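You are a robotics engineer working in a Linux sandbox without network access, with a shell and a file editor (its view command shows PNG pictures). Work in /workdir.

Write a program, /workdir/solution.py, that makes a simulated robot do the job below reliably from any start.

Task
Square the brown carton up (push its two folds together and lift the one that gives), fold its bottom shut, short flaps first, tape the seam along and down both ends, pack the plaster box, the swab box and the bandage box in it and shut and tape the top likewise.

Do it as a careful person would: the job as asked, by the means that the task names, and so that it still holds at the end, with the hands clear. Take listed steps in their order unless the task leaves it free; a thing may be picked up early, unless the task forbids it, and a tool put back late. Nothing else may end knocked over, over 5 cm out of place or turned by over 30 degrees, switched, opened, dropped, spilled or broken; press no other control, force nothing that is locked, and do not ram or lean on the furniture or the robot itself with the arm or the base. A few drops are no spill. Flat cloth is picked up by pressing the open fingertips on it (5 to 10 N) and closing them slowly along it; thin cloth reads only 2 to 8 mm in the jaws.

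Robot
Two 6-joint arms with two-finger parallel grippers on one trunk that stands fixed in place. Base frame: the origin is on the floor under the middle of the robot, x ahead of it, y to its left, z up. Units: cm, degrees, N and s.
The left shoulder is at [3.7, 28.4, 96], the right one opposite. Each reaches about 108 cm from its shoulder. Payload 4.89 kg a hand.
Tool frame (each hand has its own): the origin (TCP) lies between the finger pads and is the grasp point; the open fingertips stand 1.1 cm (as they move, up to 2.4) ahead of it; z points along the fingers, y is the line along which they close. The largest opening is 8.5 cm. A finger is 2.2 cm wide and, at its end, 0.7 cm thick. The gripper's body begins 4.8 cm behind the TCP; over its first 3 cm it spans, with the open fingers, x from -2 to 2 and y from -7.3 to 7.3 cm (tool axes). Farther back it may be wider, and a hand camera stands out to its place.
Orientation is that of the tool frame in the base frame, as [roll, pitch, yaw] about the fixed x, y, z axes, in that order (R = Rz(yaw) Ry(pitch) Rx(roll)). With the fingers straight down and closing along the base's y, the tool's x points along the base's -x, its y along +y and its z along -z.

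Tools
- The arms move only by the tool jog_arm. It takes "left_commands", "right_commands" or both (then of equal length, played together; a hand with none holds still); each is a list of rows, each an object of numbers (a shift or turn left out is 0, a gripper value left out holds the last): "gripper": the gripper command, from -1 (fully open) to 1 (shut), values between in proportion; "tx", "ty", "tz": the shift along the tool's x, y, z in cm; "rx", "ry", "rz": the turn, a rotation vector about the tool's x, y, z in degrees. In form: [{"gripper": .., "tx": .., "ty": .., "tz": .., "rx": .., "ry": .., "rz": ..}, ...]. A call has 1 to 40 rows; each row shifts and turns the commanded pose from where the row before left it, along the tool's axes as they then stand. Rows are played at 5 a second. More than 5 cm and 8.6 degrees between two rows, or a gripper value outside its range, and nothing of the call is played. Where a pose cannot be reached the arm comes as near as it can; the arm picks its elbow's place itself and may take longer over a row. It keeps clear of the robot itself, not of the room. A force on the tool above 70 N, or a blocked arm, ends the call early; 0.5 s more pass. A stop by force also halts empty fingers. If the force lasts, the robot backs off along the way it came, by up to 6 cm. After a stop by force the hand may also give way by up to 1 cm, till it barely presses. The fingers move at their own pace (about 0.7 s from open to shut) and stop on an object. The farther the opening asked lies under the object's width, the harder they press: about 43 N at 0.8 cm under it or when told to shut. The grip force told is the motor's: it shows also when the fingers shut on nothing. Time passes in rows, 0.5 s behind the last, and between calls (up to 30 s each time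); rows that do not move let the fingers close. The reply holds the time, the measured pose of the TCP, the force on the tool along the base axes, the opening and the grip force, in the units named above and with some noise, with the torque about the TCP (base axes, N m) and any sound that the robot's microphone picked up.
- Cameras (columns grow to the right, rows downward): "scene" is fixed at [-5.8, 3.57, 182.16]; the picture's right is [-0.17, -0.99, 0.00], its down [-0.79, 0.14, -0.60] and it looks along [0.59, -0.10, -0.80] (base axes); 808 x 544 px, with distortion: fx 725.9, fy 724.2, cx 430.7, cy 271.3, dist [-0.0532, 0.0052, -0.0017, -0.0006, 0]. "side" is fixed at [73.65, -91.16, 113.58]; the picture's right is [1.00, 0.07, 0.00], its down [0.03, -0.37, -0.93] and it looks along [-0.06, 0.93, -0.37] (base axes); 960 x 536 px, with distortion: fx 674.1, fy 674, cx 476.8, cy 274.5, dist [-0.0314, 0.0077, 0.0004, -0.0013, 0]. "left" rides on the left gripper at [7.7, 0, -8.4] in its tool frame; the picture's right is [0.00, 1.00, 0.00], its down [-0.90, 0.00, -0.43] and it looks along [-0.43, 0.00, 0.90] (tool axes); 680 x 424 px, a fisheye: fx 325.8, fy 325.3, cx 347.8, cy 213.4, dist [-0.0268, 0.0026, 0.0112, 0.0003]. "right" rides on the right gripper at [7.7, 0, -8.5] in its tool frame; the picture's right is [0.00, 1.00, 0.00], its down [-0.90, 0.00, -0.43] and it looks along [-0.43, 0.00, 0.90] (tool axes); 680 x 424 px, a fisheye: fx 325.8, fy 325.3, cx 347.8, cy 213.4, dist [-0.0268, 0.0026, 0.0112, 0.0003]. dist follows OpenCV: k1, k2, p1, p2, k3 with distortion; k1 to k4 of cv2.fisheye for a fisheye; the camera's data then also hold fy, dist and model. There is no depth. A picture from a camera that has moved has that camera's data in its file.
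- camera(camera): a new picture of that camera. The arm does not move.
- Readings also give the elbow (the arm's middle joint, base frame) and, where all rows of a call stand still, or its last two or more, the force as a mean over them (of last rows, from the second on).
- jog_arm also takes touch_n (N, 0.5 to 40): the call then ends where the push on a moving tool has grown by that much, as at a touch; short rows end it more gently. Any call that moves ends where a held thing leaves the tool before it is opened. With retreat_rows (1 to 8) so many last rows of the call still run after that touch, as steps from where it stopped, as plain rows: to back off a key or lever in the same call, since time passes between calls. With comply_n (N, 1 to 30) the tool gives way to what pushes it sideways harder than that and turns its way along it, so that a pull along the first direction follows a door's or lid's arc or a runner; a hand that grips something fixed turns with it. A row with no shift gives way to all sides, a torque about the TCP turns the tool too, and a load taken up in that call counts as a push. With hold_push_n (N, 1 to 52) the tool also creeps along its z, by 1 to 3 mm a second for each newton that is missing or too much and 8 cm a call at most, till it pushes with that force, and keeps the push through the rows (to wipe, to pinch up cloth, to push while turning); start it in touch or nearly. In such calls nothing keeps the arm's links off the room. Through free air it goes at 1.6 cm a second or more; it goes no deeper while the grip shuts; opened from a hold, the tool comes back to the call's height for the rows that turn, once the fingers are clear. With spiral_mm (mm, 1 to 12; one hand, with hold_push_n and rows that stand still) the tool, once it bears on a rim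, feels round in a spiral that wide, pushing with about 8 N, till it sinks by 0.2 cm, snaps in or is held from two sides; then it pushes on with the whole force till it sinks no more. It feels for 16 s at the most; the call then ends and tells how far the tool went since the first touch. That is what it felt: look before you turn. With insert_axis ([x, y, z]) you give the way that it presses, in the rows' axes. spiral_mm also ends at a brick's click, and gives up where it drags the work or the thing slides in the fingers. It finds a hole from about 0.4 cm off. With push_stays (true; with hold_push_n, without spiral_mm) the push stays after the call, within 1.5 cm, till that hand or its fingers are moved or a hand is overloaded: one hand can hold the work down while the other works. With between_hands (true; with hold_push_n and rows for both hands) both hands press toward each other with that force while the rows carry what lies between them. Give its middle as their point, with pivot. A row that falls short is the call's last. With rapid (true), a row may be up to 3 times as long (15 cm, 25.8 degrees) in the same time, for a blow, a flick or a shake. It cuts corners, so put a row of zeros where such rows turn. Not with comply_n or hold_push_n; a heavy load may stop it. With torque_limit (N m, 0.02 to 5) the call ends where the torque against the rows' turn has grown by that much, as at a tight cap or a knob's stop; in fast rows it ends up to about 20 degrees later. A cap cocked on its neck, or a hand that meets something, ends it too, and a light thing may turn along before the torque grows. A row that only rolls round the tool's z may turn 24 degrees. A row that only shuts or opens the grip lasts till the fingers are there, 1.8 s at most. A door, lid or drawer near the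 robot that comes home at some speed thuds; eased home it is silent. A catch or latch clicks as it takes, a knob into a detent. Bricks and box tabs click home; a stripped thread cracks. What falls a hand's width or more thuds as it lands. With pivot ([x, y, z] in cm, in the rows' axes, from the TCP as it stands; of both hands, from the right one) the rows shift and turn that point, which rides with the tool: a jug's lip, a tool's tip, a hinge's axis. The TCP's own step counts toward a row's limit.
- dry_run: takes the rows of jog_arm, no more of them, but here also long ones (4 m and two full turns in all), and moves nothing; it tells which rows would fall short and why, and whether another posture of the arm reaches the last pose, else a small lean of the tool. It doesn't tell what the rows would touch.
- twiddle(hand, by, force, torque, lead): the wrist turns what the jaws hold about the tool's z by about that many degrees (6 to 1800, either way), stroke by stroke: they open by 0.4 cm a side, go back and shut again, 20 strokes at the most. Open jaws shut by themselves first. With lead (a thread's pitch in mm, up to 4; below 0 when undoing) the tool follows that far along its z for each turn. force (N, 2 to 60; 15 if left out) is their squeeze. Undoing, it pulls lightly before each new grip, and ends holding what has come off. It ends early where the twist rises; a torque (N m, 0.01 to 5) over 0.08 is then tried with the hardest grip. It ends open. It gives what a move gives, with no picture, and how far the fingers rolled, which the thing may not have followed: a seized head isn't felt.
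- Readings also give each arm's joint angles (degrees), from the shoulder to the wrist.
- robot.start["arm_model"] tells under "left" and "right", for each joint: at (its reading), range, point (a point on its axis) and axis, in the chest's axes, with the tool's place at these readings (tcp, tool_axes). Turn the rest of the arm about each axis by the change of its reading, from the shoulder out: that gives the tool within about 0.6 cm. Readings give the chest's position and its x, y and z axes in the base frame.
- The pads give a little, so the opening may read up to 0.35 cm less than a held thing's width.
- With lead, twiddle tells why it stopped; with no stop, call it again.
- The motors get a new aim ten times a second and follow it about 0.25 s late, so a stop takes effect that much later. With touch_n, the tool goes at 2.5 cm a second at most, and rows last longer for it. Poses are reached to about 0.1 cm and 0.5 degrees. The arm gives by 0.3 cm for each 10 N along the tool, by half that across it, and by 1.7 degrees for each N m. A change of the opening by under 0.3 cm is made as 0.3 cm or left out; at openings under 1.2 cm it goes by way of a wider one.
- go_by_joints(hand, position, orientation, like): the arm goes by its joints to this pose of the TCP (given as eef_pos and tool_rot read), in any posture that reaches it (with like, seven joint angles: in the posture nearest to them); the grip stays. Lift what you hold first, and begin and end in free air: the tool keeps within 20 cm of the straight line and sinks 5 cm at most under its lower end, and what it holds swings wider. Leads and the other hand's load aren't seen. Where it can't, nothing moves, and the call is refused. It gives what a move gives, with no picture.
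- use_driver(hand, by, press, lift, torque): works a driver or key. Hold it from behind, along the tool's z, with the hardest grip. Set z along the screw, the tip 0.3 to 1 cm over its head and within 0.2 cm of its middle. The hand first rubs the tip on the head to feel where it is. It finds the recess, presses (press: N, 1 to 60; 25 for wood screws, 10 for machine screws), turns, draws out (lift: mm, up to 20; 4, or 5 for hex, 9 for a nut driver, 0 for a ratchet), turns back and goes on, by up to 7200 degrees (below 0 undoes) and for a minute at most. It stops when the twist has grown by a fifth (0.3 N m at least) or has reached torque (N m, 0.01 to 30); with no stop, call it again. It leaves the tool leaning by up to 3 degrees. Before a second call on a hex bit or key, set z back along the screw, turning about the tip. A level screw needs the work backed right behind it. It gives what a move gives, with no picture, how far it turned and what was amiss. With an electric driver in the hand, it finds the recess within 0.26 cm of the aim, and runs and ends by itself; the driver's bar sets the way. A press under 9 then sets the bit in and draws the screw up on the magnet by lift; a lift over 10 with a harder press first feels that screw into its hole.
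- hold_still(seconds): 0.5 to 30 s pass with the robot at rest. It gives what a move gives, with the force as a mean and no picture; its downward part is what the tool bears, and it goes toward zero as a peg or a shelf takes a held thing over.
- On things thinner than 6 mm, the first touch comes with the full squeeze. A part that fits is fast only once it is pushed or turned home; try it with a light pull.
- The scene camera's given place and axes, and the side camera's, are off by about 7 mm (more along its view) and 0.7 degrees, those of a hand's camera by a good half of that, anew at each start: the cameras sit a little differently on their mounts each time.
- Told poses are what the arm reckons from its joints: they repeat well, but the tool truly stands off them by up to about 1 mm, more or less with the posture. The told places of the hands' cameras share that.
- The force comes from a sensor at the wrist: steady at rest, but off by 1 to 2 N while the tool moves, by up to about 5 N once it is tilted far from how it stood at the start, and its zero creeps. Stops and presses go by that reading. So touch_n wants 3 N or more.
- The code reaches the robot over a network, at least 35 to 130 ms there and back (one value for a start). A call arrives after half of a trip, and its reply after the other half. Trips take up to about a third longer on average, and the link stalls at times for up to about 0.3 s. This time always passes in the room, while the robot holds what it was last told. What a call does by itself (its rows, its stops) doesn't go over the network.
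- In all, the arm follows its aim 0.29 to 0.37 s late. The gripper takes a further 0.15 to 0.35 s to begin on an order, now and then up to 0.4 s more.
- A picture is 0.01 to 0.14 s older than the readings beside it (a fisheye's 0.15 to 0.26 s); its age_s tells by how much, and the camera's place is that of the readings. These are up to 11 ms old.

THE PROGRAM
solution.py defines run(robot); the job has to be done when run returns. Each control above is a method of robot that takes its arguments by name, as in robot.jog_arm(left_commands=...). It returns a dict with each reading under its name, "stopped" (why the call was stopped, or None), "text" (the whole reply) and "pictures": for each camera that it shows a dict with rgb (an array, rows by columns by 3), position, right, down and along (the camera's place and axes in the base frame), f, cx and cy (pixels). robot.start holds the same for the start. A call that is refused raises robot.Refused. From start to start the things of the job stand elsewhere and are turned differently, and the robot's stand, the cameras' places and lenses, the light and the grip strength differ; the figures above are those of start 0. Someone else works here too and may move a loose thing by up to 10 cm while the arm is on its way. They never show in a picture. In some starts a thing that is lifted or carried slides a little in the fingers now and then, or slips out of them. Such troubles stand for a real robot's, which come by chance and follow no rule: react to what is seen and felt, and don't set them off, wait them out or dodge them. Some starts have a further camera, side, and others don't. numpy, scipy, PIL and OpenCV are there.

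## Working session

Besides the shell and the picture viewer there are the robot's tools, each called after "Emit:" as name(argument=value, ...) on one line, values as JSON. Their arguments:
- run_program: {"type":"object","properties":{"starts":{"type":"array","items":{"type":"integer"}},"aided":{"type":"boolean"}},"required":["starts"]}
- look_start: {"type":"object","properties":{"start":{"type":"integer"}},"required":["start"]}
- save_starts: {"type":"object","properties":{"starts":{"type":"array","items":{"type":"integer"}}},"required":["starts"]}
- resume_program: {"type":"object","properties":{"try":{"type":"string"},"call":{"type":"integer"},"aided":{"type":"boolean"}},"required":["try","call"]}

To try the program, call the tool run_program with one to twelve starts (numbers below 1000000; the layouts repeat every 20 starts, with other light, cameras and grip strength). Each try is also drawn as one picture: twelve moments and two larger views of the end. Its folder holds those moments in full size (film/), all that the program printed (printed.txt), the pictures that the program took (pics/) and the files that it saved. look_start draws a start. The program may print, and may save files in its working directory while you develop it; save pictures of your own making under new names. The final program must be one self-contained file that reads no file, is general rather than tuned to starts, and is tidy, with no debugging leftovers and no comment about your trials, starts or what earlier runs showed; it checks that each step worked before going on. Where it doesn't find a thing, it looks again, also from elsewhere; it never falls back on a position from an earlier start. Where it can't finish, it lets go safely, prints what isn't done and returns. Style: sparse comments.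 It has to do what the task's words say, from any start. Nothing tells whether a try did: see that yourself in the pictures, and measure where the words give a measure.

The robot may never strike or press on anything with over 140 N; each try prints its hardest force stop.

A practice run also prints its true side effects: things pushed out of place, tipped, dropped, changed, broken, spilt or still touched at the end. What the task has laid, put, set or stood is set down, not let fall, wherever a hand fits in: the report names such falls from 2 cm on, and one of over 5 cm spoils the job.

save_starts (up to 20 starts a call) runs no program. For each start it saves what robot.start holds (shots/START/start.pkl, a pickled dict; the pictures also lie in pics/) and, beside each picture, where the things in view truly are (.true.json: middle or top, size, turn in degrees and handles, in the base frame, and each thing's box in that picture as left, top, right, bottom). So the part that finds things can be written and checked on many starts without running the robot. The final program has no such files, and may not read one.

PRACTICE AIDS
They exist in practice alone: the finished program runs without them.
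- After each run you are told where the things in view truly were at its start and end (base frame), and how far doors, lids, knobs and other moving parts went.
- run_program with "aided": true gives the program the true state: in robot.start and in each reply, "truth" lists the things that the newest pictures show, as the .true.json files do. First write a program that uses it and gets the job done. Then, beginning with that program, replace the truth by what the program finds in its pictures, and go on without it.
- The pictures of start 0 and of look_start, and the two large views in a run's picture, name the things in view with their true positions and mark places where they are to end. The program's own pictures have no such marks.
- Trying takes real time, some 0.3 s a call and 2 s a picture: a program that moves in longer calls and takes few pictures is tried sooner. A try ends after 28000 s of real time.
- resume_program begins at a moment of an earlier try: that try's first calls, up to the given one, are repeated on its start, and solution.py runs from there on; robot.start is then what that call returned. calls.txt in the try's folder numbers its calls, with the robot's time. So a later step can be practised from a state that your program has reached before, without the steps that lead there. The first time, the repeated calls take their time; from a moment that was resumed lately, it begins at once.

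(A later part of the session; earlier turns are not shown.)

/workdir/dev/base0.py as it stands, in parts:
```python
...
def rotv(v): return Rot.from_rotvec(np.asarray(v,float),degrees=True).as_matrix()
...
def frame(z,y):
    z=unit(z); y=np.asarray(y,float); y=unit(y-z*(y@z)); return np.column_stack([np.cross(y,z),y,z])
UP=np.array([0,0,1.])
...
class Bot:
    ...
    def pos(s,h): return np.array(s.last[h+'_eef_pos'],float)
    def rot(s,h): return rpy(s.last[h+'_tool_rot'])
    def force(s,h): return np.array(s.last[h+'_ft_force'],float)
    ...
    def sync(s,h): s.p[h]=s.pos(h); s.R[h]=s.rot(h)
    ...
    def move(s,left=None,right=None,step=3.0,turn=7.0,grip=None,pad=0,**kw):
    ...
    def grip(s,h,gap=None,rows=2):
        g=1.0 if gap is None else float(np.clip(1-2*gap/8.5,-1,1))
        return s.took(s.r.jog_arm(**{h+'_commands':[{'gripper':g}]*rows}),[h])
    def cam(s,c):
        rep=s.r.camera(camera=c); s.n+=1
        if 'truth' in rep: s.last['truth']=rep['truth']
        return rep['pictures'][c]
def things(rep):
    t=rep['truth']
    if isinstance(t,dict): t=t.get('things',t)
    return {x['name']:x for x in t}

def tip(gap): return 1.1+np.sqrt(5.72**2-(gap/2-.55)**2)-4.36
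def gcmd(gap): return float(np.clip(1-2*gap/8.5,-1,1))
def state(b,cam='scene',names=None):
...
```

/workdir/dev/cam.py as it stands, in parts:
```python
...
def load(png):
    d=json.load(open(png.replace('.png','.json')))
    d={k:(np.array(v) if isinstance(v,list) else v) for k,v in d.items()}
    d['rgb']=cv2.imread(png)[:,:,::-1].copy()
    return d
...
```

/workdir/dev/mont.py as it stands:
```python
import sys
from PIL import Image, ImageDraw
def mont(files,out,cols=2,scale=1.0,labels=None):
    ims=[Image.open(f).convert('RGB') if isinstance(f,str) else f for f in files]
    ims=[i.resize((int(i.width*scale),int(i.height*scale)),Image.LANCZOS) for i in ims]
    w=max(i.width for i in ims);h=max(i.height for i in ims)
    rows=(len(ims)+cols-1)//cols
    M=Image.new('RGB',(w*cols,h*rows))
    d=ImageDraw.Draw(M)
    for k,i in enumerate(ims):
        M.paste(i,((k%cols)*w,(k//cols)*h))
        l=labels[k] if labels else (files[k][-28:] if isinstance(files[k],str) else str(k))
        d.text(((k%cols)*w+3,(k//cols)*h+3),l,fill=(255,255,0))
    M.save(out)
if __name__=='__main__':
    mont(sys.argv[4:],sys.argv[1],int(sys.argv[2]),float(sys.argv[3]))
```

Emit:
run_program(starts=[2], aided=true)

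```text
start 2: the program ran to its end; ended at 64 s after 29 calls; force stops 0; side effects: carton right is still touched; carton back is still touched; carton left is still touched; picture: runs/006_start2/film.png
truly, at the start (base frame, cm): brown carton middle [65.0, -7.1, 72.2], turned -45.0 degrees; plaster box middle [43.1, 3.3, 73.6], turned -44.0 degrees; brown carton inside top [62.0, -10.1, 79.8], turned -45.0 degrees; swab box middle [52.0, 8.6, 73.9], turned 106.0 degrees; bandage box middle [60.0, 17.1, 73.8], turned -28.0 degrees; brown carton left bottom flap middle [56.7, -10.5, 72.8], turned to 0.0 degrees (shut 90.0, open 0.0); brown carton front bottom flap middle [58.9, -13.2, 72.2], turned to 0.0 degrees (shut 90.0, open 0.0); brown carton back bottom flap middle [69.5, -23.8, 73.1], turned to 0.0 degrees (shut 90.0, open 0.0); brown carton left wall middle [62.5, -4.6, 72.8], turned to 2.0 degrees (shut 90.0, open 0.0); brown carton right bottom flap middle [72.3, -26.0, 72.4], turned to -0.0 degrees (shut 90.0, open 0.0); brown carton back wall middle [75.6, -17.7, 73.1], turned to 178.0 degrees (shut 90.0, open 0.0); brown carton left top flap middle [68.4, 1.2, 72.8], turned to 0.0 degrees (shut 90.0, open 0.0); brown carton right wall middle [78.1, -20.2, 72.4], turned to 2.0 degrees (shut 90.0, open 0.0); brown carton front top flap middle [71.1, -1.0, 72.2], turned to 0.0 degrees (shut 90.0, open 0.0); brown carton back top flap middle [81.7, -11.6, 73.1], turned to 0.0 degrees (shut 90.0, open 0.0); brown carton right top flap middle [83.9, -14.4, 72.4], turned to -0.0 degrees (shut 90.0, open 0.0)
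truly, at the end (base frame, cm): brown carton middle [64.9, -7.0, 72.3], turned -45.0 degrees; plaster box middle [43.1, 3.3, 73.6], turned -44.0 degrees; brown carton inside top [62.0, -10.1, 80.0], turned -45.0 degrees; swab box middle [52.0, 8.6, 73.9], turned 106.0 degrees; bandage box middle [60.0, 17.1, 73.8], turned -28.0 degrees; brown carton left wall middle [62.3, -4.5, 74.1], turned to 10.3 degrees (shut 90.0, open 0.0); brown carton right wall middle [77.9, -20.1, 73.4], turned to 10.3 degrees (shut 90.0, open 0.0); brown carton left top flap middle [68.2, 1.3, 74.1], turned to 0.0 degrees (shut 90.0, open 0.0); brown carton left bottom flap middle [56.5, -10.3, 74.1], turned to 0.0 degrees (shut 90.0, open 0.0); brown carton right top flap middle [83.7, -14.3, 73.4], turned to -0.0 degrees (shut 90.0, open 0.0); brown carton right bottom flap middle [72.1, -25.9, 73.4], turned to -0.0 degrees (shut 90.0, open 0.0); brown carton back wall middle [75.3, -17.5, 75.2], turned to 169.7 degrees (shut 90.0, open 0.0); red tape gun middle [96.5, -32.9, 74.9], turned 45.0 degrees; brown carton front top flap middle [71.0, -0.9, 72.3], turned to 0.1 degrees (shut 90.0, open 0.0); brown carton back top flap middle [81.5, -11.4, 75.2], turned to 0.0 degrees (shut 90.0, open 0.0); brown carton back bottom flap middle [69.2, -23.6, 75.2], turned to 0.0 degrees (shut 90.0, open 0.0)
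truly, parts that move: brown carton left bottom flap turns from 90 (shut) to 0 (open) degrees: 0 at the start, 0 to 0 on the way, 0 at the end; brown carton front bottom flap turns from 90 (shut) to 0 (open) degrees: 0 at the start, 0 to 0.1 on the way, 0.1 at the end; brown carton back bottom flap turns from 90 (shut) to 0 (open) degrees: 0 at the start, 0 to 0 on the way, 0 at the end; brown carton left wall turns from 90 (shut) to 0 (open) degrees: 2 at the start, 2 to 80 on the way, 10.3 at the end; brown carton right bottom flap turns from 90 (shut) to 0 (open) degrees: -0 at the start, -0 to -0 on the way, -0 at the end; brown carton back wall turns from 90 (shut) to 0 (open) degrees: 178 at the start, 100.1 to 178 on the way, 169.7 at the end; brown carton left top flap turns from 90 (shut) to 0 (open) degrees: 0 at the start, 0 to 0 on the way, 0 at the end; brown carton right wall turns from 90 (shut) to 0 (open) degrees: 2 at the start, 2 to 80 on the way, 10.3 at the end
down L [-12.54   0.39] R [26.97  0.9 ] d 39.52 FL [-0.21  1.2 ] FR [-0.85  0.3 ] None
push L [-11.29   0.36] R [25.52  1.02] d 36.82 FL [-10.68   3.5 ] FR [ 8.06 -0.5 ] None
8 L [-11.31   0.35] R [25.42  2.62] d 36.80 FL [-11.24   3.6 ] FR [ 9.05 -0.3 ] None
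    phi [6.9, 6.9, 173.1] [-0.35 -0.07  0.3 ] 1
15 L [-11.32   0.35] R [25.09  4.35] d 36.63 FL [-10.96   3.4 ] FR [8.49 0.3 ] None
    phi [13.6, 13.6, 166.5] [-0.35 -0.07  0.3 ] 1
25 L [-11.23   0.35] R [24.3   6.81] d 36.11 FL [-6.58  2.2 ] FR [5.02 0.9 ] None
    phi [25.1, 25.1, 154.9] [-0.14  0.    0.2 ] 0
35 L [-11.19   0.33] R [23.18  9.07] d 35.46 FL [-5.3  1.8] FR [3.25 0.1 ] None
    phi [34.0, 34.0, 146.0] [-0.14  0.    0.3 ] 1
45 L [-11.15   0.31] R [21.47 11.  ] d 34.33 FL [-4.03  0.5 ] FR [ 2.26 -0.1 ] None
    phi [45.3, 45.3, 134.7] [0.  0.  0.2] 0
60 L [-11.11   0.27] R [18.34 13.37] d 32.23 FL [-2.83 -1.1 ] FR [1.77 0.7 ] None
    phi [60.8, 60.8, 119.2] [ 0.14 -0.    0.2 ] 0
back L [-11.09   0.36] R [25.6   2.81] d 36.77 FL [-2.4  0.8] FR [1.56 1.3 ] None
    phi [9.6, 9.6, 170.4] [-0.07 -0.07  0.2 ] 0
60 L [-11.29   0.27] R [18.65 13.05] d 32.55 FL [-8.2 -0.2] FR [5.73 6.4 ] None
    phi [58.4, 58.4, 121.6] [-0.14  0.    0.2 ] 0
70 L [-11.23   0.54] R [16.43 14.2 ] d 30.85 FL [-7.99 -0.7 ] FR [4.45 8.6 ] None
    phi [69.1, 69.1, 110.9] [0.  0.  0.3] 1
80 L [-11.17   0.55] R [13.86 15.  ] d 28.90 FL [-5.87 -1.  ] FR [ 2.69 10.  ] None
    phi [80.0, 80.0, 100.1] [0.  0.  0.4] 1
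back L [-11.05   0.65] R [25.62  2.85] d 36.73 FL [-3.96  0.3 ] FR [2.33 1.3 ] None
    phi [10.3, 10.3, 169.7] [-0.14  0.    0.3 ] 1
    phi [10.3, 10.3, 169.7] [-0.14  0.    0.3 ] 1
```

```bash
cd /workdir
cat > dev/e2.py <<'E'
def run(robot):
    b=Bot(robot); T=things(robot.start); g=T['brown carton']
    a=np.radians(g['yaw']); u=np.array([np.cos(a),np.sin(a),0]); v=np.cross(UP,u)
    O=np.array([*g['centre'][:2],72.]); b.B=np.column_stack([u,v,UP]); b.O=O
    P=lambda x,y,z:O+x*u+y*v+z*UP
    gap=5; t=tip(gap); E=np.array([-1.1,0,t])
    b.verbose=False
    def edge(h): return b.B.T@(b.pos(h)+b.rot(h)@E-O)
    def show(s): print(s,'L',edge('left')[[0,2]],'R',edge('right')[[0,2]],'FL',(b.B.T@b.force('left'))[[0,2]],'FR',(b.B.T@b.force('right'))[[0,2]],b.last['stopped'])
    def st():
        b.cam('side'); T=things(b.last); print('    phi',[T[n]['now'] for n in T if 'wall' in n],b.B.T@(np.array(T['brown carton']['centre'])-O),T['brown carton']['tilt'])
    def L(x,z,l=8): R=rotv(-v*l)@frame(-UP,v); return (P(x,0,z)-R@E,R)
    def Rr(x,z,l=18): R=rotv(v*l)@frame(-UP,-v); return (P(x,0,z)-R@E,R)
    b.move(left=L(-12,22),right=Rr(27,22),grip={'left':gcmd(gap),'right':gcmd(gap)})
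    b.move(left=L(-12.5,2),right=Rr(27,2),pad=1)
    b.move(left=L(-12.5,.35),right=Rr(27,.87),step=.5,pad=1)
    b.move(left=L(-11,.35),right=Rr(25.2,.87),step=.3,pad=2)
    def arc(ph,c=.6,r=15):
        f=np.radians(ph); return Rr(11-c+r*np.cos(f),.35+r*np.sin(f))
    def rw(ph,r=13,o=0):
        f=np.radians(ph); return Rr(11+r*np.cos(f)+(.35+o)*np.sin(f),.35+r*np.sin(f)-(.35+o)*np.cos(f))
    def lw(ph,r=4,o=0,l=45):
        f=np.radians(ph); return L(-11+r*np.cos(f)-(.35+o)*np.sin(f),.35+r*np.sin(f)+(.35+o)*np.cos(f),l)
    b.move(right=[arc(*x) for x in ((8,.8),(15,.7),(25,.4),(35,.2),(45,.2),(60,.2),(70,.1))],step=1,pad=3); show(70); st()
    b.move(right=(b.p['right']+u*7-UP*2,None),step=1,pad=3); show('rel'); st()
    b.move(left=lw(70,o=.3),step=1,pad=1)
    for top in (90,100,110):
        b.sync('right');b.sync('left')
        b.move(left=lw(70,o=.3),right=rw(70,o=4),step=2)
        b.move(left=[lw(p) for p in range(70,top+1,5)],right=[rw(p) for p in range(70,top+1,5)],step=1,pad=3); show(top); st()
        b.move(right=rw(top,o=3+(top-70)*.25),step=1,pad=3); show('rel'); st()
    robot.hold_still(seconds=30); st()
E
cat dev/base0.py dev/e2.py > solution.py
cat > dev/kin.py <<'E'
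import numpy as np
UPPER,FORE,SIDE,WRIST,HAND=42.5,39.2,13.4,10.0,24.2
LO=np.array([-170,-95,2,-66,-170,-175.]); HI=np.array([170,112,164,273,170,175.])
def ik(hand,p,R,ref):
    sg=1 if hand=='right' else -1
    z=R[:,2]; W=p-HAND*z-np.array([6,-42*sg,96.])
    rho=np.hypot(W[0],W[1])
    if rho<SIDE+1: return None
    psi=np.arctan2(W[1],W[0])-sg*np.arcsin(SIDE/rho)
    r=np.array([np.cos(psi),np.sin(psi),0]); n=np.array([-r[1],r[0],0]); up=np.array([0,0,1.])
    fl=1 if ref[4]>0 else -1
    q6=fl*np.arccos(np.clip(sg*z@n,-1,1))
    g=np.arctan2(-fl*z@r,-fl*z[2]); w=np.cos(g)*r-np.sin(g)*up
    a,c=(W-WRIST*w)@r,(W-WRIST*w)[2]
    ce=(a*a+c*c-UPPER**2-FORE**2)/(2*UPPER*FORE)
    if abs(ce)>1: return None
    q4=np.arccos(ce); q2=np.arctan2(a,c)-np.arctan2(FORE*np.sin(q4),UPPER+FORE*ce)
    q7=sg*np.arctan2(np.cross(-w,R[:,0])@z,-w@R[:,0])
    q=np.degrees([sg*psi,q2,q4,q2+q4-g,q6,q7])
    q[[3,5]]+=360*np.round((ref[[3,5]]-q[[3,5]])/360)
    return q
if __name__=='__main__':
    import pickle
    from scipy.spatial.transform import Rotation as Rot
    for i in (0,3,9):
        s=pickle.load(open(f'shots/{i}/start.pkl','rb'))
        for h in('left','right'):
            q=np.delete(s[h+'_joint angles'],2)
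            print(q,np.round(ik(h,np.array(s[h+'_eef_pos']),Rot.from_euler('xyz',s[h+'_tool_rot'],degrees=True).as_matrix(),q),1))
    sd=np.array([-np.sin(np.radians(52)),np.cos(np.radians(52)),0])
    R=Rot.from_rotvec(sd*25,degrees=True).as_matrix()@np.column_stack([np.cross(sd,[0,0,-1]),sd,[0,0,-1]])
    print(ik('right',np.array([89.89,-40.57,86.99]),R,q),[-2.5, 74.6,  9.3, 68.9, 110.2, -51.6])
    v=np.array([1,1,0])/2**.5;u=np.array([1,-1,0])/2**.5
    R=Rot.from_rotvec(-v*25,degrees=True).as_matrix()@np.column_stack([-u,v,[0,0,-1]])
    print(ik('left',np.array([65,-7.1,72+24.35])-14.96*u,R,np.array([0,0,0,110,90,0.])),[ 22,12,114,149,81,-21])
E
python3 dev/kin.py
```

```text
[  9.5   3.  107.6 110.6  90.    9.5] [  9.5   3.  107.5 110.5  90.    9.5]
[ -9.9  17.2  91.  108.2  90.   -9.9] [ -9.8  17.2  91.  108.3  90.   -9.8]
[  6.2  24.1  83.7 107.8  90.    6.2] [  6.2  24.2  83.6 107.7  90.    6.2]
[ -4.   11.   98.  109.   89.9  -4. ] [ -4.   11.   98.  109.   89.9  -4. ]
[ 15.7  10.2 102.1 112.3  90.   15.7] [ 15.7  10.2 102.1 112.4  90.   15.7]
[ -4.6   7.7 106.8 114.5  90.   -4.6] [ -4.6   7.8 106.8 114.4  90.   -4.6]
[ -2.49097746  75.47246552   7.38214145  67.69986206 110.12207195
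 -51.78685354] [-2.5, 74.6, 9.3, 68.9, 110.2, -51.6]
[ 22.20819293  12.43823546 113.79358765 149.49458017  80.5773794
 -20.8480456 ] [22, 12, 114, 149, 81, -21]
```

Emit:
run_program(starts=[2], aided=true)

```text
start 2: the program ran to its end; ended at 80 s after 26 calls; force stops 0; side effects: none; picture: runs/007_start2/film.png
truly, at the start (base frame, cm): brown carton middle [65.0, -7.1, 72.2], turned -45.0 degrees; plaster box middle [43.1, 3.3, 73.6], turned -44.0 degrees; brown carton inside top [62.0, -10.1, 79.8], turned -45.0 degrees; swab box middle [52.0, 8.6, 73.9], turned 106.0 degrees; bandage box middle [60.0, 17.1, 73.8], turned -28.0 degrees; brown carton left bottom flap middle [56.7, -10.5, 72.8], turned to 0.0 degrees (shut 90.0, open 0.0); brown carton front bottom flap middle [58.9, -13.2, 72.2], turned to 0.0 degrees (shut 90.0, open 0.0); brown carton back bottom flap middle [69.5, -23.8, 73.1], turned to 0.0 degrees (shut 90.0, open 0.0); brown carton left wall middle [62.5, -4.6, 72.8], turned to 2.0 degrees (shut 90.0, open 0.0); brown carton right bottom flap middle [72.3, -26.0, 72.4], turned to -0.0 degrees (shut 90.0, open 0.0); brown carton back wall middle [75.6, -17.7, 73.1], turned to 178.0 degrees (shut 90.0, open 0.0); brown carton left top flap middle [68.4, 1.2, 72.8], turned to 0.0 degrees (shut 90.0, open 0.0); brown carton right wall middle [78.1, -20.2, 72.4], turned to 2.0 degrees (shut 90.0, open 0.0); brown carton front top flap middle [71.1, -1.0, 72.2], turned to 0.0 degrees (shut 90.0, open 0.0); brown carton back top flap middle [81.7, -11.6, 73.1], turned to 0.0 degrees (shut 90.0, open 0.0); brown carton right top flap middle [83.9, -14.4, 72.4], turned to -0.0 degrees (shut 90.0, open 0.0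)
truly, at the end (base frame, cm): brown carton middle [65.1, -7.2, 72.2], turned -45.0 degrees; plaster box middle [43.1, 3.3, 73.6], turned -44.0 degrees; brown carton inside top [62.1, -10.2, 79.8], turned -45.0 degrees; swab box middle [52.0, 8.6, 73.9], turned 106.0 degrees; bandage box middle [60.0, 17.1, 73.8], turned -28.0 degrees; brown carton left wall middle [62.2, -4.3, 75.3], turned to 21.7 degrees (shut 90.0, open 0.0); brown carton left top flap middle [68.0, 1.5, 75.3], turned to 0.0 degrees (shut 90.0, open 0.0); brown carton left bottom flap middle [56.4, -10.1, 75.3], turned to 0.0 degrees (shut 90.0, open 0.0); brown carton back wall middle [74.9, -17.1, 78.1], turned to 158.3 degrees (shut 90.0, open 0.0); brown carton right wall middle [77.8, -20.0, 75.0], turned to 21.7 degrees (shut 90.0, open 0.0); brown carton back bottom flap middle [68.8, -23.2, 78.1], turned to 0.0 degrees (shut 90.0, open 0.0); brown carton back top flap middle [81.0, -11.0, 78.1], turned to 0.0 degrees (shut 90.0, open 0.0); brown carton front top flap middle [71.2, -1.1, 72.2], turned to 0.0 degrees (shut 90.0, open 0.0); brown carton front bottom flap middle [59.0, -13.3, 72.2], turned to 0.0 degrees (shut 90.0, open 0.0); brown carton right bottom flap middle [72.0, -25.8, 75.0], turned to -0.0 degrees (shut 90.0, open 0.0); brown carton right top flap middle [83.7, -14.2, 75.0], turned to -0.0 degrees (shut 90.0, open 0.0)
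truly, parts that move: brown carton left bottom flap turns from 90 (shut) to 0 (open) degrees: 0 at the start, 0 to 0 on the way, 0 at the end; brown carton front bottom flap turns from 90 (shut) to 0 (open) degrees: 0 at the start, 0 to 0 on the way, 0 at the end; brown carton back bottom flap turns from 90 (shut) to 0 (open) degrees: 0 at the start, 0 to 0 on the way, 0 at the end; brown carton left wall turns from 90 (shut) to 0 (open) degrees: 2 at the start, 2 to 71.1 on the way, 21.7 at the end; brown carton right bottom flap turns from 90 (shut) to 0 (open) degrees: -0 at the start, -0 to -0 on the way, -0 at the end; brown carton back wall turns from 90 (shut) to 0 (open) degrees: 178 at the start, 108.9 to 178 on the way, 158.3 at the end; brown carton left top flap turns from 90 (shut) to 0 (open) degrees: 0 at the start, 0 to 0 on the way, 0 at the end; brown carton right wall turns from 90 (shut) to 0 (open) degrees: 2 at the start, 2 to 71.1 on the way, 21.7 at the end
70 L [-11.06   0.31] R [16.   14.49] FL [-2.55 -1.2 ] FR [1.2 0.5] None
    phi [71.1, 71.1, 108.9] [ 0.14 -0.    0.2 ] 0
rel L [-11.02   0.35] R [23.01 12.44] FL [-0.42  0.5 ] FR [-0.99 -0.1 ] None
    phi [21.7, 21.7, 158.3] [ 0.14 -0.    0.2 ] 0
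90 L [-11.39   4.29] R [11.36 13.33] FL [-1.56  1.7 ] FR [-1.27  0.4 ] None
    phi [158.3, 21.7, 21.7] [ 0.14 -0.    0.2 ] 0
rel L [-11.39   4.29] R [19.34 13.33] FL [-1.7  1.5] FR [-1.34  0.1 ] None
    phi [21.7, 158.3, 21.7] [ 0.14 -0.    0.2 ] 0
100 L [-12.07   4.22] R [ 9.02 13.23] FL [-1.98  1.8 ] FR [-0.42  0.3 ] None
    phi [158.3, 21.7, 21.7] [ 0.14 -0.    0.2 ] 0
rel L [-12.07   4.22] R [19.37 15.06] FL [-1.63  1.8 ] FR [-1.41 -0.3 ] None
    phi [21.7, 158.3, 21.7] [ 0.14 -0.    0.2 ] 0
110 L [-12.66   3.97] R [ 6.81 12.69] FL [-1.27  2.3 ] FR [-0.64  0.2 ] None
    phi [158.3, 21.7, 21.7] [ 0.14 -0.    0.2 ] 0
rel L [-12.66   3.97] R [19.06 17.2 ] FL [-1.34  2.1 ] FR [-1.56  0.1 ] None
    phi [21.7, 158.3, 21.7] [ 0.14 -0.    0.2 ] 0
    phi [21.7, 158.3, 21.7] [ 0.14 -0.    0.2 ] 0
```

```bash
cd /workdir
cat > dev/e2.py <<'E'
def run(robot):
    b=Bot(robot); T=things(robot.start); g=T['brown carton']
    a=np.radians(g['yaw']); u=np.array([np.cos(a),np.sin(a),0]); v=np.cross(UP,u)
    O=np.array([*g['centre'][:2],72.]); b.B=np.column_stack([u,v,UP]); b.O=O
    P=lambda x,y,z:O+x*u+y*v+z*UP
    gap=5; t=tip(gap); E=np.array([-1.1,0,t])
    b.verbose=False
    def edge(h): return b.B.T@(b.pos(h)+b.rot(h)@E-O)
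    def show(s): print(s,'R',edge('right')[[0,2]],'FL',(b.B.T@b.force('left'))[[0,2]],'FR',(b.B.T@b.force('right'))[[0,2]],b.last['stopped'])
    def st():
        b.cam('side'); T=things(b.last); c=b.B.T@(np.array(T['brown carton']['centre'])-O); ph=T['brown carton right wall']['now']; print('    phi',ph,c,T['brown carton']['tilt']); return ph,c[0]
    def L(x,z,l=8): R=rotv(-v*l)@frame(-UP,v); return (P(x,0,z)-R@E,R)
    def Rr(x,z,l=18): R=rotv(v*l)@frame(-UP,-v); return (P(x,0,z)-R@E,R)
    b.move(left=L(-12,22),right=Rr(27,22),grip={'left':gcmd(gap),'right':gcmd(gap)})
    b.move(left=L(-12.5,2),right=Rr(27,2),pad=1)
    b.move(left=L(-12.5,.35),right=Rr(27,.87),step=.5,pad=1)
    b.move(left=L(-11,.35),right=Rr(25.2,.87),step=.3,pad=2)
    def arc(ph,c=0,r=15):
        f=np.radians(ph); return Rr(11-c+r*np.cos(f),.35+r*np.sin(f),np.interp(ph,[30,100],[18,40]))
    A=((8,.8),(15,.7),(25,.4),(35,.2),(45,.2),(60,.2),(70,.1),(80,0),(86,0,14.9))
    def LL(ph):
        l=np.interp(ph,[50,86],[8,24]); return L(-11-np.interp(ph,[50,86],[0,.25]),max(.35,2.2*np.sin(np.radians(l))+.05),l)
    b.move(right=[arc(*x) for x in A],left=[LL(x[0]) for x in A],step=1,pad=3); show(86); st()
    b.move(left=L(-16,16,30),pad=3); show('left off'); ph,c=st()
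    for top in (120,130,140):
        for p in range(100,top+1,10):
            b.move(right=[arc(p-5,-c,14.9),arc(p,-c,14.9)],step=1,pad=2); show(p)
        st()
        b.move(right=[arc(p,-c,15.1) for p in range(top-5,89,-5)],step=1,pad=2); show('back')
        b.move(right=(b.p['right']+u*6+UP*1,None),step=1,pad=3); ph,c=st()
        if ph>86: break
        b.sync('right')
        b.move(right=[arc(ph,-c-1,15.5),arc(ph,-c,14.9),arc(90,-c,14.9)],step=1,pad=2); show('again')
    robot.hold_still(seconds=30); st()
E
cat dev/base0.py dev/e2.py > solution.py
```

```text
(no output)
```

Emit:
run_program(starts=[2], aided=true)

```text
start 2: the program ran to its end; ended at 64 s after 17 calls; force stops 0; side effects: carton back is still touched; picture: runs/008_start2/film.png
truly, at the start (base frame, cm): brown carton middle [65.0, -7.1, 72.2], turned -45.0 degrees; plaster box middle [43.1, 3.3, 73.6], turned -44.0 degrees; brown carton inside top [62.0, -10.1, 79.8], turned -45.0 degrees; swab box middle [52.0, 8.6, 73.9], turned 106.0 degrees; bandage box middle [60.0, 17.1, 73.8], turned -28.0 degrees; brown carton left bottom flap middle [56.7, -10.5, 72.8], turned to 0.0 degrees (shut 90.0, open 0.0); brown carton front bottom flap middle [58.9, -13.2, 72.2], turned to 0.0 degrees (shut 90.0, open 0.0); brown carton back bottom flap middle [69.5, -23.8, 73.1], turned to 0.0 degrees (shut 90.0, open 0.0); brown carton left wall middle [62.5, -4.6, 72.8], turned to 2.0 degrees (shut 90.0, open 0.0); brown carton right bottom flap middle [72.3, -26.0, 72.4], turned to -0.0 degrees (shut 90.0, open 0.0); brown carton back wall middle [75.6, -17.7, 73.1], turned to 178.0 degrees (shut 90.0, open 0.0); brown carton left top flap middle [68.4, 1.2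, 72.8], turned to 0.0 degrees (shut 90.0, open 0.0); brown carton right wall middle [78.1, -20.2, 72.4], turned to 2.0 degrees (shut 90.0, open 0.0); brown carton front top flap middle [71.1, -1.0, 72.2], turned to 0.0 degrees (shut 90.0, open 0.0); brown carton back top flap middle [81.7, -11.6, 73.1], turned to 0.0 degrees (shut 90.0, open 0.0); brown carton right top flap middle [83.9, -14.4, 72.4], turned to -0.0 degrees (shut 90.0, open 0.0)
truly, at the end (base frame, cm): brown carton middle [62.0, -4.3, 72.3], turned -46.0 degrees; plaster box middle [43.1, 3.3, 73.6], turned -44.0 degrees; brown carton inside top [58.9, -7.2, 80.0], turned -46.0 degrees; swab box middle [51.1, 9.5, 73.9], turned 108.0 degrees; bandage box middle [60.0, 17.1, 73.8], turned -28.0 degrees; brown carton back wall middle [58.8, -1.0, 87.0], turned to 73.2 degrees (shut 90.0, open 0.0); brown carton left wall middle [52.6, 5.4, 79.5], turned to 106.8 degrees (shut 90.0, open 0.0); brown carton left bottom flap middle [46.7, -0.4, 79.5], turned to -0.0 degrees (shut 90.0, open 0.0); brown carton left top flap middle [58.5, 11.1, 79.5], turned to -0.0 degrees (shut 90.0, open 0.0); brown carton back bottom flap middle [52.6, -7.0, 87.0], turned to 0.0 degrees (shut 90.0, open 0.0); brown carton back top flap middle [65.0, 5.0, 87.0], turned to 0.0 degrees (shut 90.0, open 0.0); brown carton right wall middle [68.1, -10.7, 79.9], turned to 106.8 degrees (shut 90.0, open 0.0); brown carton right top flap middle [74.1, -5.0, 79.9], turned to 0.0 degrees (shut 90.0, open 0.0); brown carton right bottom flap middle [62.2, -16.4, 79.9], turned to 0.0 degrees (shut 90.0, open 0.0); brown carton front bottom flap middle [55.8, -10.3, 72.4], turned to 0.0 degrees (shut 90.0, open 0.0); brown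 carton front top flap middle [68.2, 1.7, 72.4], turned to 0.1 degrees (shut 90.0, open 0.0)
truly, parts that move: brown carton left bottom flap turns from 90 (shut) to 0 (open) degrees: 0 at the start, 0 to 0 on the way, -0 at the end; brown carton front bottom flap turns from 90 (shut) to 0 (open) degrees: 0 at the start, 0 to 0.1 on the way, 0 at the end; brown carton back bottom flap turns from 90 (shut) to 0 (open) degrees: 0 at the start, 0 to 0 on the way, 0 at the end; brown carton left wall turns from 90 (shut) to 0 (open) degrees: 2 at the start, 2 to 107.2 on the way, 106.8 at the end; brown carton right bottom flap turns from 90 (shut) to 0 (open) degrees: -0 at the start, -0 to -0 on the way, 0 at the end; brown carton back wall turns from 90 (shut) to 0 (open) degrees: 178 at the start, 72.8 to 178 on the way, 73.2 at the end; brown carton left top flap turns from 90 (shut) to 0 (open) degrees: 0 at the start, 0 to 0 on the way, -0 at the end; brown carton right wall turns from 90 (shut) to 0 (open) degrees: 2 at the start, 2 to 107.2 on the way, 106.8 at the end
86 R [12.04 15.45] FL [-2.05 -0.7 ] FR [-0.07  4.9 ] None
    phi 87.5 [-0.07  0.07  0.5 ] 2
left off R [12.03 15.43] FL [-0.78  2.1 ] FR [-0.14  5.1 ] None
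    phi 84.9 [-0.28 -0.    0.2 ] 0
100 R [ 8.07 15.19] FL [-1.41  1.9 ] FR [-1.06  3.3 ] None
110 R [ 5.56 14.39] FL [-1.34  1.7 ] FR [-1.2  0.5] None
120 R [ 3.23 13.33] FL [-0.92  2.8 ] FR [-2.26  0.5 ] None
    phi 107.2 [-4.03 -0.21  0.3 ] 1
back R [10.63 15.44] FL [-0.99  2.7 ] FR [-2.47  0.1 ] None
    phi 106.8 [-4.03 -0.21  0.4 ] 1
    phi 106.8 [-4.1  -0.14  0.3 ] 1
```

```bash
cd /workdir; python3 - <<'E'
import sys,glob; sys.path.insert(0,'dev')
from mont import mont; from PIL import Image
fs=sorted(glob.glob('runs/008_start2/pics/*side.png'))
mont([Image.open(f).crop((250,80,800,480)) for f in fs[1:5]],'v/a.png',2,1.3)
E
```

```text
(no output)
```

View /workdir/v/a.png

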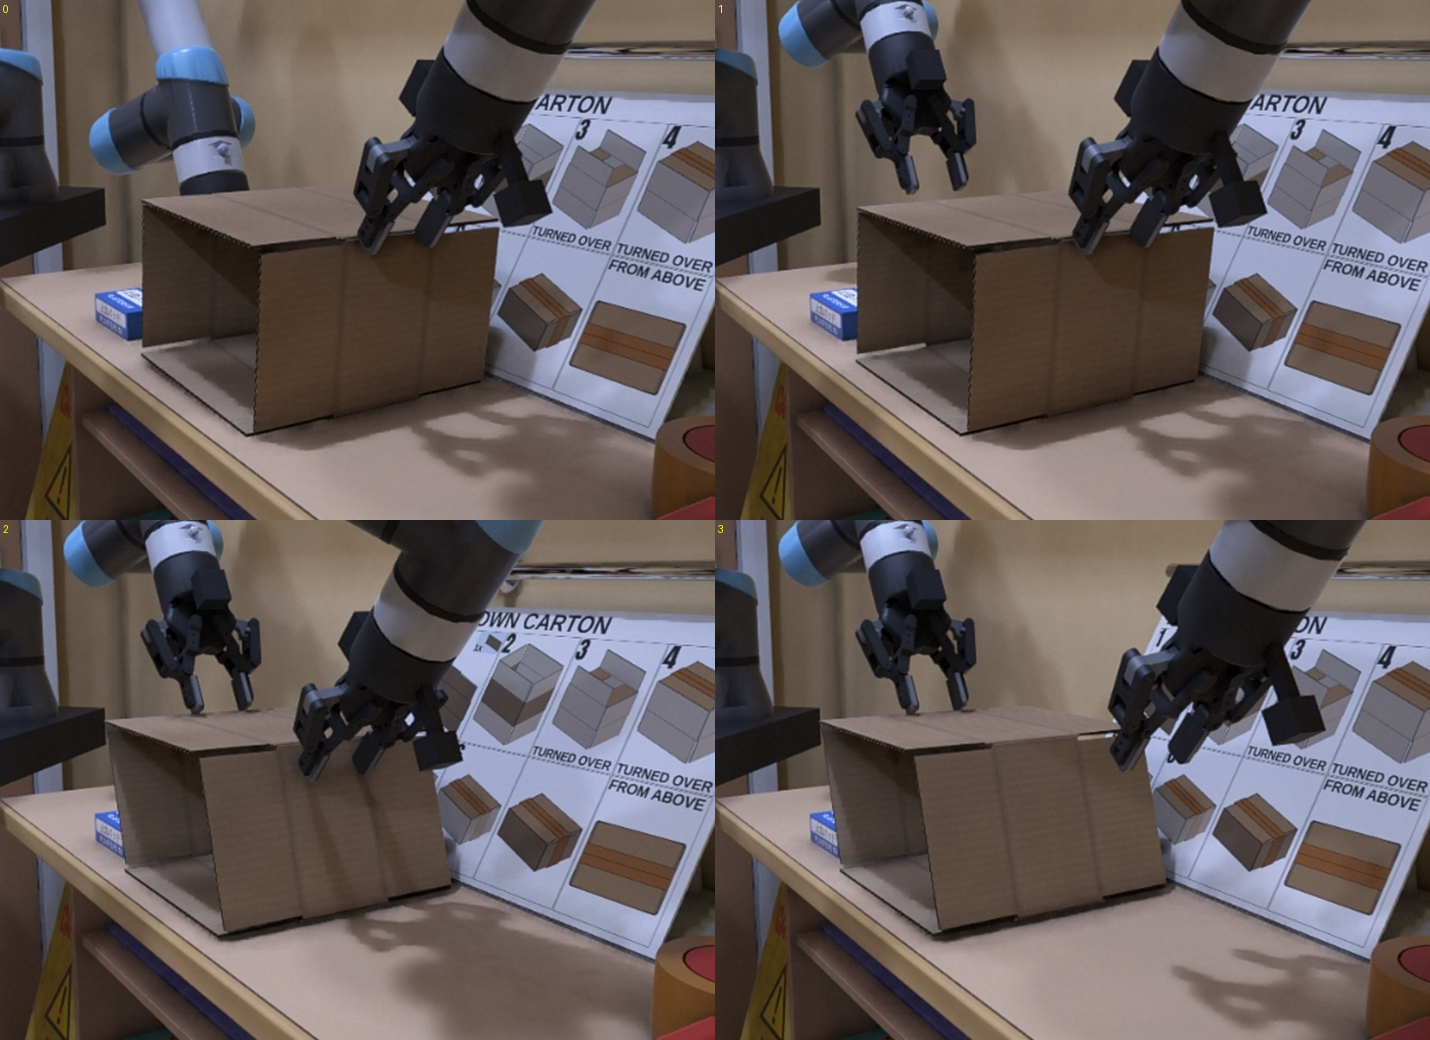

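```bash
cd /workdir; python3 - <<'E'
s=open('dev/e2.py').read()
i=s.index("    b.move(left=L(-16,16,30)")
s=s[:i]+'''    def rw(ph,r=13.5,o=0):
        f=np.radians(ph); return Rr(11+r*np.cos(f)+(.35+o)*np.sin(f),.35+r*np.sin(f)-(.35+o)*np.cos(f),40)
    def lw(ph,r=6,o=0,l=50):
        f=np.radians(ph); return L(-11+r*np.cos(f)-(.35+o)*np.sin(f),.35+r*np.sin(f)+(.35+o)*np.cos(f),l)
    b.move(left=[L(-12,1.2,24),lw(86,o=.8),lw(86,o=.1)],step=1.5,pad=1); show('left up')
    b.move(right=[arc(86,-.6,15),rw(86)],step=.7,pad=1); show('right down'); ph=86
    for top in (115,125,135):
        ps=list(range(int(ph),top,5))+[top]
        b.move(left=[lw(p) for p in ps],right=[rw(p) for p in ps],step=1,pad=3); show(top); st()
        ps=list(range(top,74,-5))
        b.move(left=[lw(max(p,90)) for p in ps],right=[rw(p) for p in ps],step=1,pad=3); show('back'); ph,c=st()
        if ph>86: break
    robot.hold_still(seconds=30); st()
'''
open('dev/e2.py','w').write(s)
E
cat dev/base0.py dev/e2.py > solution.py
```

```text
(no output)
```

Emit:
run_program(starts=[2], aided=true)

```text
start 2: the program ran to its end; ended at 86 s after 22 calls; force stops 0; side effects: none; picture: runs/009_start2/film.png
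truly, at the start (base frame, cm): brown carton middle [65.0, -7.1, 72.2], turned -45.0 degrees; plaster box middle [43.1, 3.3, 73.6], turned -44.0 degrees; brown carton inside top [62.0, -10.1, 79.8], turned -45.0 degrees; swab box middle [52.0, 8.6, 73.9], turned 106.0 degrees; bandage box middle [60.0, 17.1, 73.8], turned -28.0 degrees; brown carton left bottom flap middle [56.7, -10.5, 72.8], turned to 0.0 degrees (shut 90.0, open 0.0); brown carton front bottom flap middle [58.9, -13.2, 72.2], turned to 0.0 degrees (shut 90.0, open 0.0); brown carton back bottom flap middle [69.5, -23.8, 73.1], turned to 0.0 degrees (shut 90.0, open 0.0); brown carton left wall middle [62.5, -4.6, 72.8], turned to 2.0 degrees (shut 90.0, open 0.0); brown carton right bottom flap middle [72.3, -26.0, 72.4], turned to -0.0 degrees (shut 90.0, open 0.0); brown carton back wall middle [75.6, -17.7, 73.1], turned to 178.0 degrees (shut 90.0, open 0.0); brown carton left top flap middle [68.4, 1.2, 72.8], turned to 0.0 degrees (shut 90.0, open 0.0); brown carton right wall middle [78.1, -20.2, 72.4], turned to 2.0 degrees (shut 90.0, open 0.0); brown carton front top flap middle [71.1, -1.0, 72.2], turned to 0.0 degrees (shut 90.0, open 0.0); brown carton back top flap middle [81.7, -11.6, 73.1], turned to 0.0 degrees (shut 90.0, open 0.0); brown carton right top flap middle [83.9, -14.4, 72.4], turned to -0.0 degrees (shut 90.0, open 0.0)
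truly, at the end (base frame, cm): brown carton middle [65.0, -7.1, 72.2], turned -45.0 degrees; plaster box middle [43.1, 3.3, 73.6], turned -44.0 degrees; brown carton inside top [62.0, -10.1, 79.8], turned -45.0 degrees; swab box middle [50.8, 9.1, 73.9], turned 102.0 degrees; bandage box middle [60.0, 17.1, 73.8], turned -28.0 degrees; brown carton left wall middle [57.9, 0.1, 79.8], turned to 81.9 degrees (shut 90.0, open 0.0); brown carton right wall middle [73.7, -15.8, 79.8], turned to 81.9 degrees (shut 90.0, open 0.0); brown carton left bottom flap middle [52.0, -5.7, 79.8], turned to -0.0 degrees (shut 90.0, open 0.0); brown carton left top flap middle [63.7, 5.9, 79.8], turned to -0.0 degrees (shut 90.0, open 0.0); brown carton right top flap middle [79.5, -9.9, 79.8], turned to -0.0 degrees (shut 90.0, open 0.0); brown carton right bottom flap middle [67.8, -21.6, 79.8], turned to -0.0 degrees (shut 90.0, open 0.0); brown carton back wall middle [66.5, -8.6, 87.4], turned to 98.1 degrees (shut 90.0, open 0.0); brown carton back top flap middle [72.6, -2.5, 87.4], turned to 0.0 degrees (shut 90.0, open 0.0); brown carton back bottom flap middle [60.4, -14.7, 87.4], turned to 0.0 degrees (shut 90.0, open 0.0); brown carton front bottom flap middle [58.9, -13.2, 72.2], turned to 0.3 degrees (shut 90.0, open 0.0); brown carton front top flap middle [71.1, -1.0, 72.2], turned to 0.1 degrees (shut 90.0, open 0.0)
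truly, parts that move: brown carton left bottom flap turns from 90 (shut) to 0 (open) degrees: 0 at the start, 0 to 0 on the way, -0 at the end; brown carton front bottom flap turns from 90 (shut) to 0 (open) degrees: 0 at the start, 0 to 0.3 on the way, 0.3 at the end; brown carton back bottom flap turns from 90 (shut) to 0 (open) degrees: 0 at the start, 0 to 0 on the way, 0 at the end; brown carton left wall turns from 90 (shut) to 0 (open) degrees: 2 at the start, 2 to 133.8 on the way, 81.9 at the end; brown carton right bottom flap turns from 90 (shut) to 0 (open) degrees: -0 at the start, -0 to -0 on the way, -0 at the end; brown carton back wall turns from 90 (shut) to 0 (open) degrees: 178 at the start, 46.2 to 178 on the way, 98.1 at the end; brown carton left top flap turns from 90 (shut) to 0 (open) degrees: 0 at the start, 0 to 0 on the way, -0 at the end; brown carton right wall turns from 90 (shut) to 0 (open) degrees: 2 at the start, 2 to 133.8 on the way, 81.9 at the end
86 R [11.98 15.46] FL [-2.47 -1.1 ] FR [0.07 4.9 ] None
    phi 87.5 [-0.07 -0.07  0.5 ] 2
left up R [11.99 15.45] FL [-1.84  2.6 ] FR [-0.07  5.3 ] None
right down R [12.26 13.89] FL [-4.67  2.  ] FR [0.99 0.5 ] None
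115 R [ 5.63 12.78] FL [-3.11  2.7 ] FR [-0.49  1.3 ] None
    phi 114.2 [-0.07 -0.07  0.2 ] 0
back R [14.82 13.3 ] FL [-1.7  1.9] FR [-1.91  0.2 ] None
    phi 71.3 [-0.92 -0.07  0.2 ] 0
125 R [ 3.6  11.78] FL [-0.07 10.2 ] FR [1.2 0.5] None
    phi 125.1 [-0.07 -0.07  0.4 ] 1
back R [14.87 13.38] FL [-1.77  2.2 ] FR [-1.56  0.  ] None
    phi 74.9 [0.  0.  0.2] 0
135 R [ 1.78 10.29] FL [-1.91  3.2 ] FR [-0.49  0.8 ] None
    phi 133.8 [-0.14  0.    0.2 ] 0
back R [14.89 13.44] FL [-2.4  2.7] FR [-2.05  0.1 ] None
    phi 81.9 [0.  0.  0.2] 0
    phi 81.9 [0.  0.  0.2] 0
```

```bash
cd /workdir
cat > dev/e3.py <<'E'
def run(robot):
    b=Bot(robot); T=things(robot.start); g=T['brown carton']
    a=np.radians(g['yaw']); u=np.array([np.cos(a),np.sin(a),0]); v=np.cross(UP,u)
    O=np.array([*g['centre'][:2],72.]); b.B=np.column_stack([u,v,UP]); b.O=O
    P=lambda x,y,z:O+x*u+y*v+z*UP
    gun=T['red tape gun']; a=np.radians(gun['yaw']); ga=np.array([np.cos(a),np.sin(a),0]); gs=np.cross(UP,ga)
    c=np.array(gun['centre']); G=np.column_stack([ga,gs,UP]); roller=c+14.15*ga-4.9*gs
    R=rotv(-gs*30)@frame(-UP,gs); p=c-6*ga-1.3*gs+UP*.2
    b.move(right=(p-R[:,2]*10+UP*3,R),grip={'right':gcmd(5)})
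    b.move(right=(p,R),step=1.5,pad=1); b.grip('right',rows=5)
    Rh=G.T@R; ph=G.T@(p-roller)
    b.sync('right'); b.move(right=(p+UP*15,R),step=1.5,pad=3); state(b,'side'); b.cam('right')
    def Gp(x,z,th):
        t=np.radians(th); A=np.cos(t)*u+np.sin(t)*UP; M=np.column_stack([A,np.cross(-v,A),-v])
        return (P(x,0,z)+M@ph,M@Rh)
    RL=rotv(-v*35)@frame(-UP,v)
    b.move(right=Gp(20,8,-75),left=(P(-8,0,9),RL),pad=3,grip={'left':gcmd(8.5)}); state(b,'side'); b.cam('left')
    b.move(left=(P(-8,0,1),RL),touch_n=10,step=.4); b.move(left=(b.p['left']-UP*.4,None),pad=2)
    b.move(right=Gp(12,3.5,-75),pad=1); b.cam('left')
    b.move(right=Gp(12,0,-75),touch_n=6,step=.25)
    z=(b.B.T@(b.p['right']-Gp(12,0,-75)[0]))[2]; print('z',z)
    b.move(right=Gp(12,z-.3,-75),pad=3); b.cam('side')
    for x in (11,9,6,3):
        b.move(right=Gp(x,z-.3,-75),step=.7,pad=3)
    b.cam('side'); b.cam('left')
    b.move(right=Gp(2,z+3,-75),step=.7,pad=3); b.cam('side')
    for th in (-100,-120,-135):
        b.move(right=Gp(2,z+3,th),step=.7,turn=4,pad=3); b.cam('side')
    b.move(right=Gp(1,z+5,-135),step=.7,pad=3); b.cam('side')
    b.move(right=Gp(1,z+10,-135),step=.7,pad=3); state(b,'side')
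E
cat dev/base0.py dev/e3.py > solution.py
```

```text
(no output)
```

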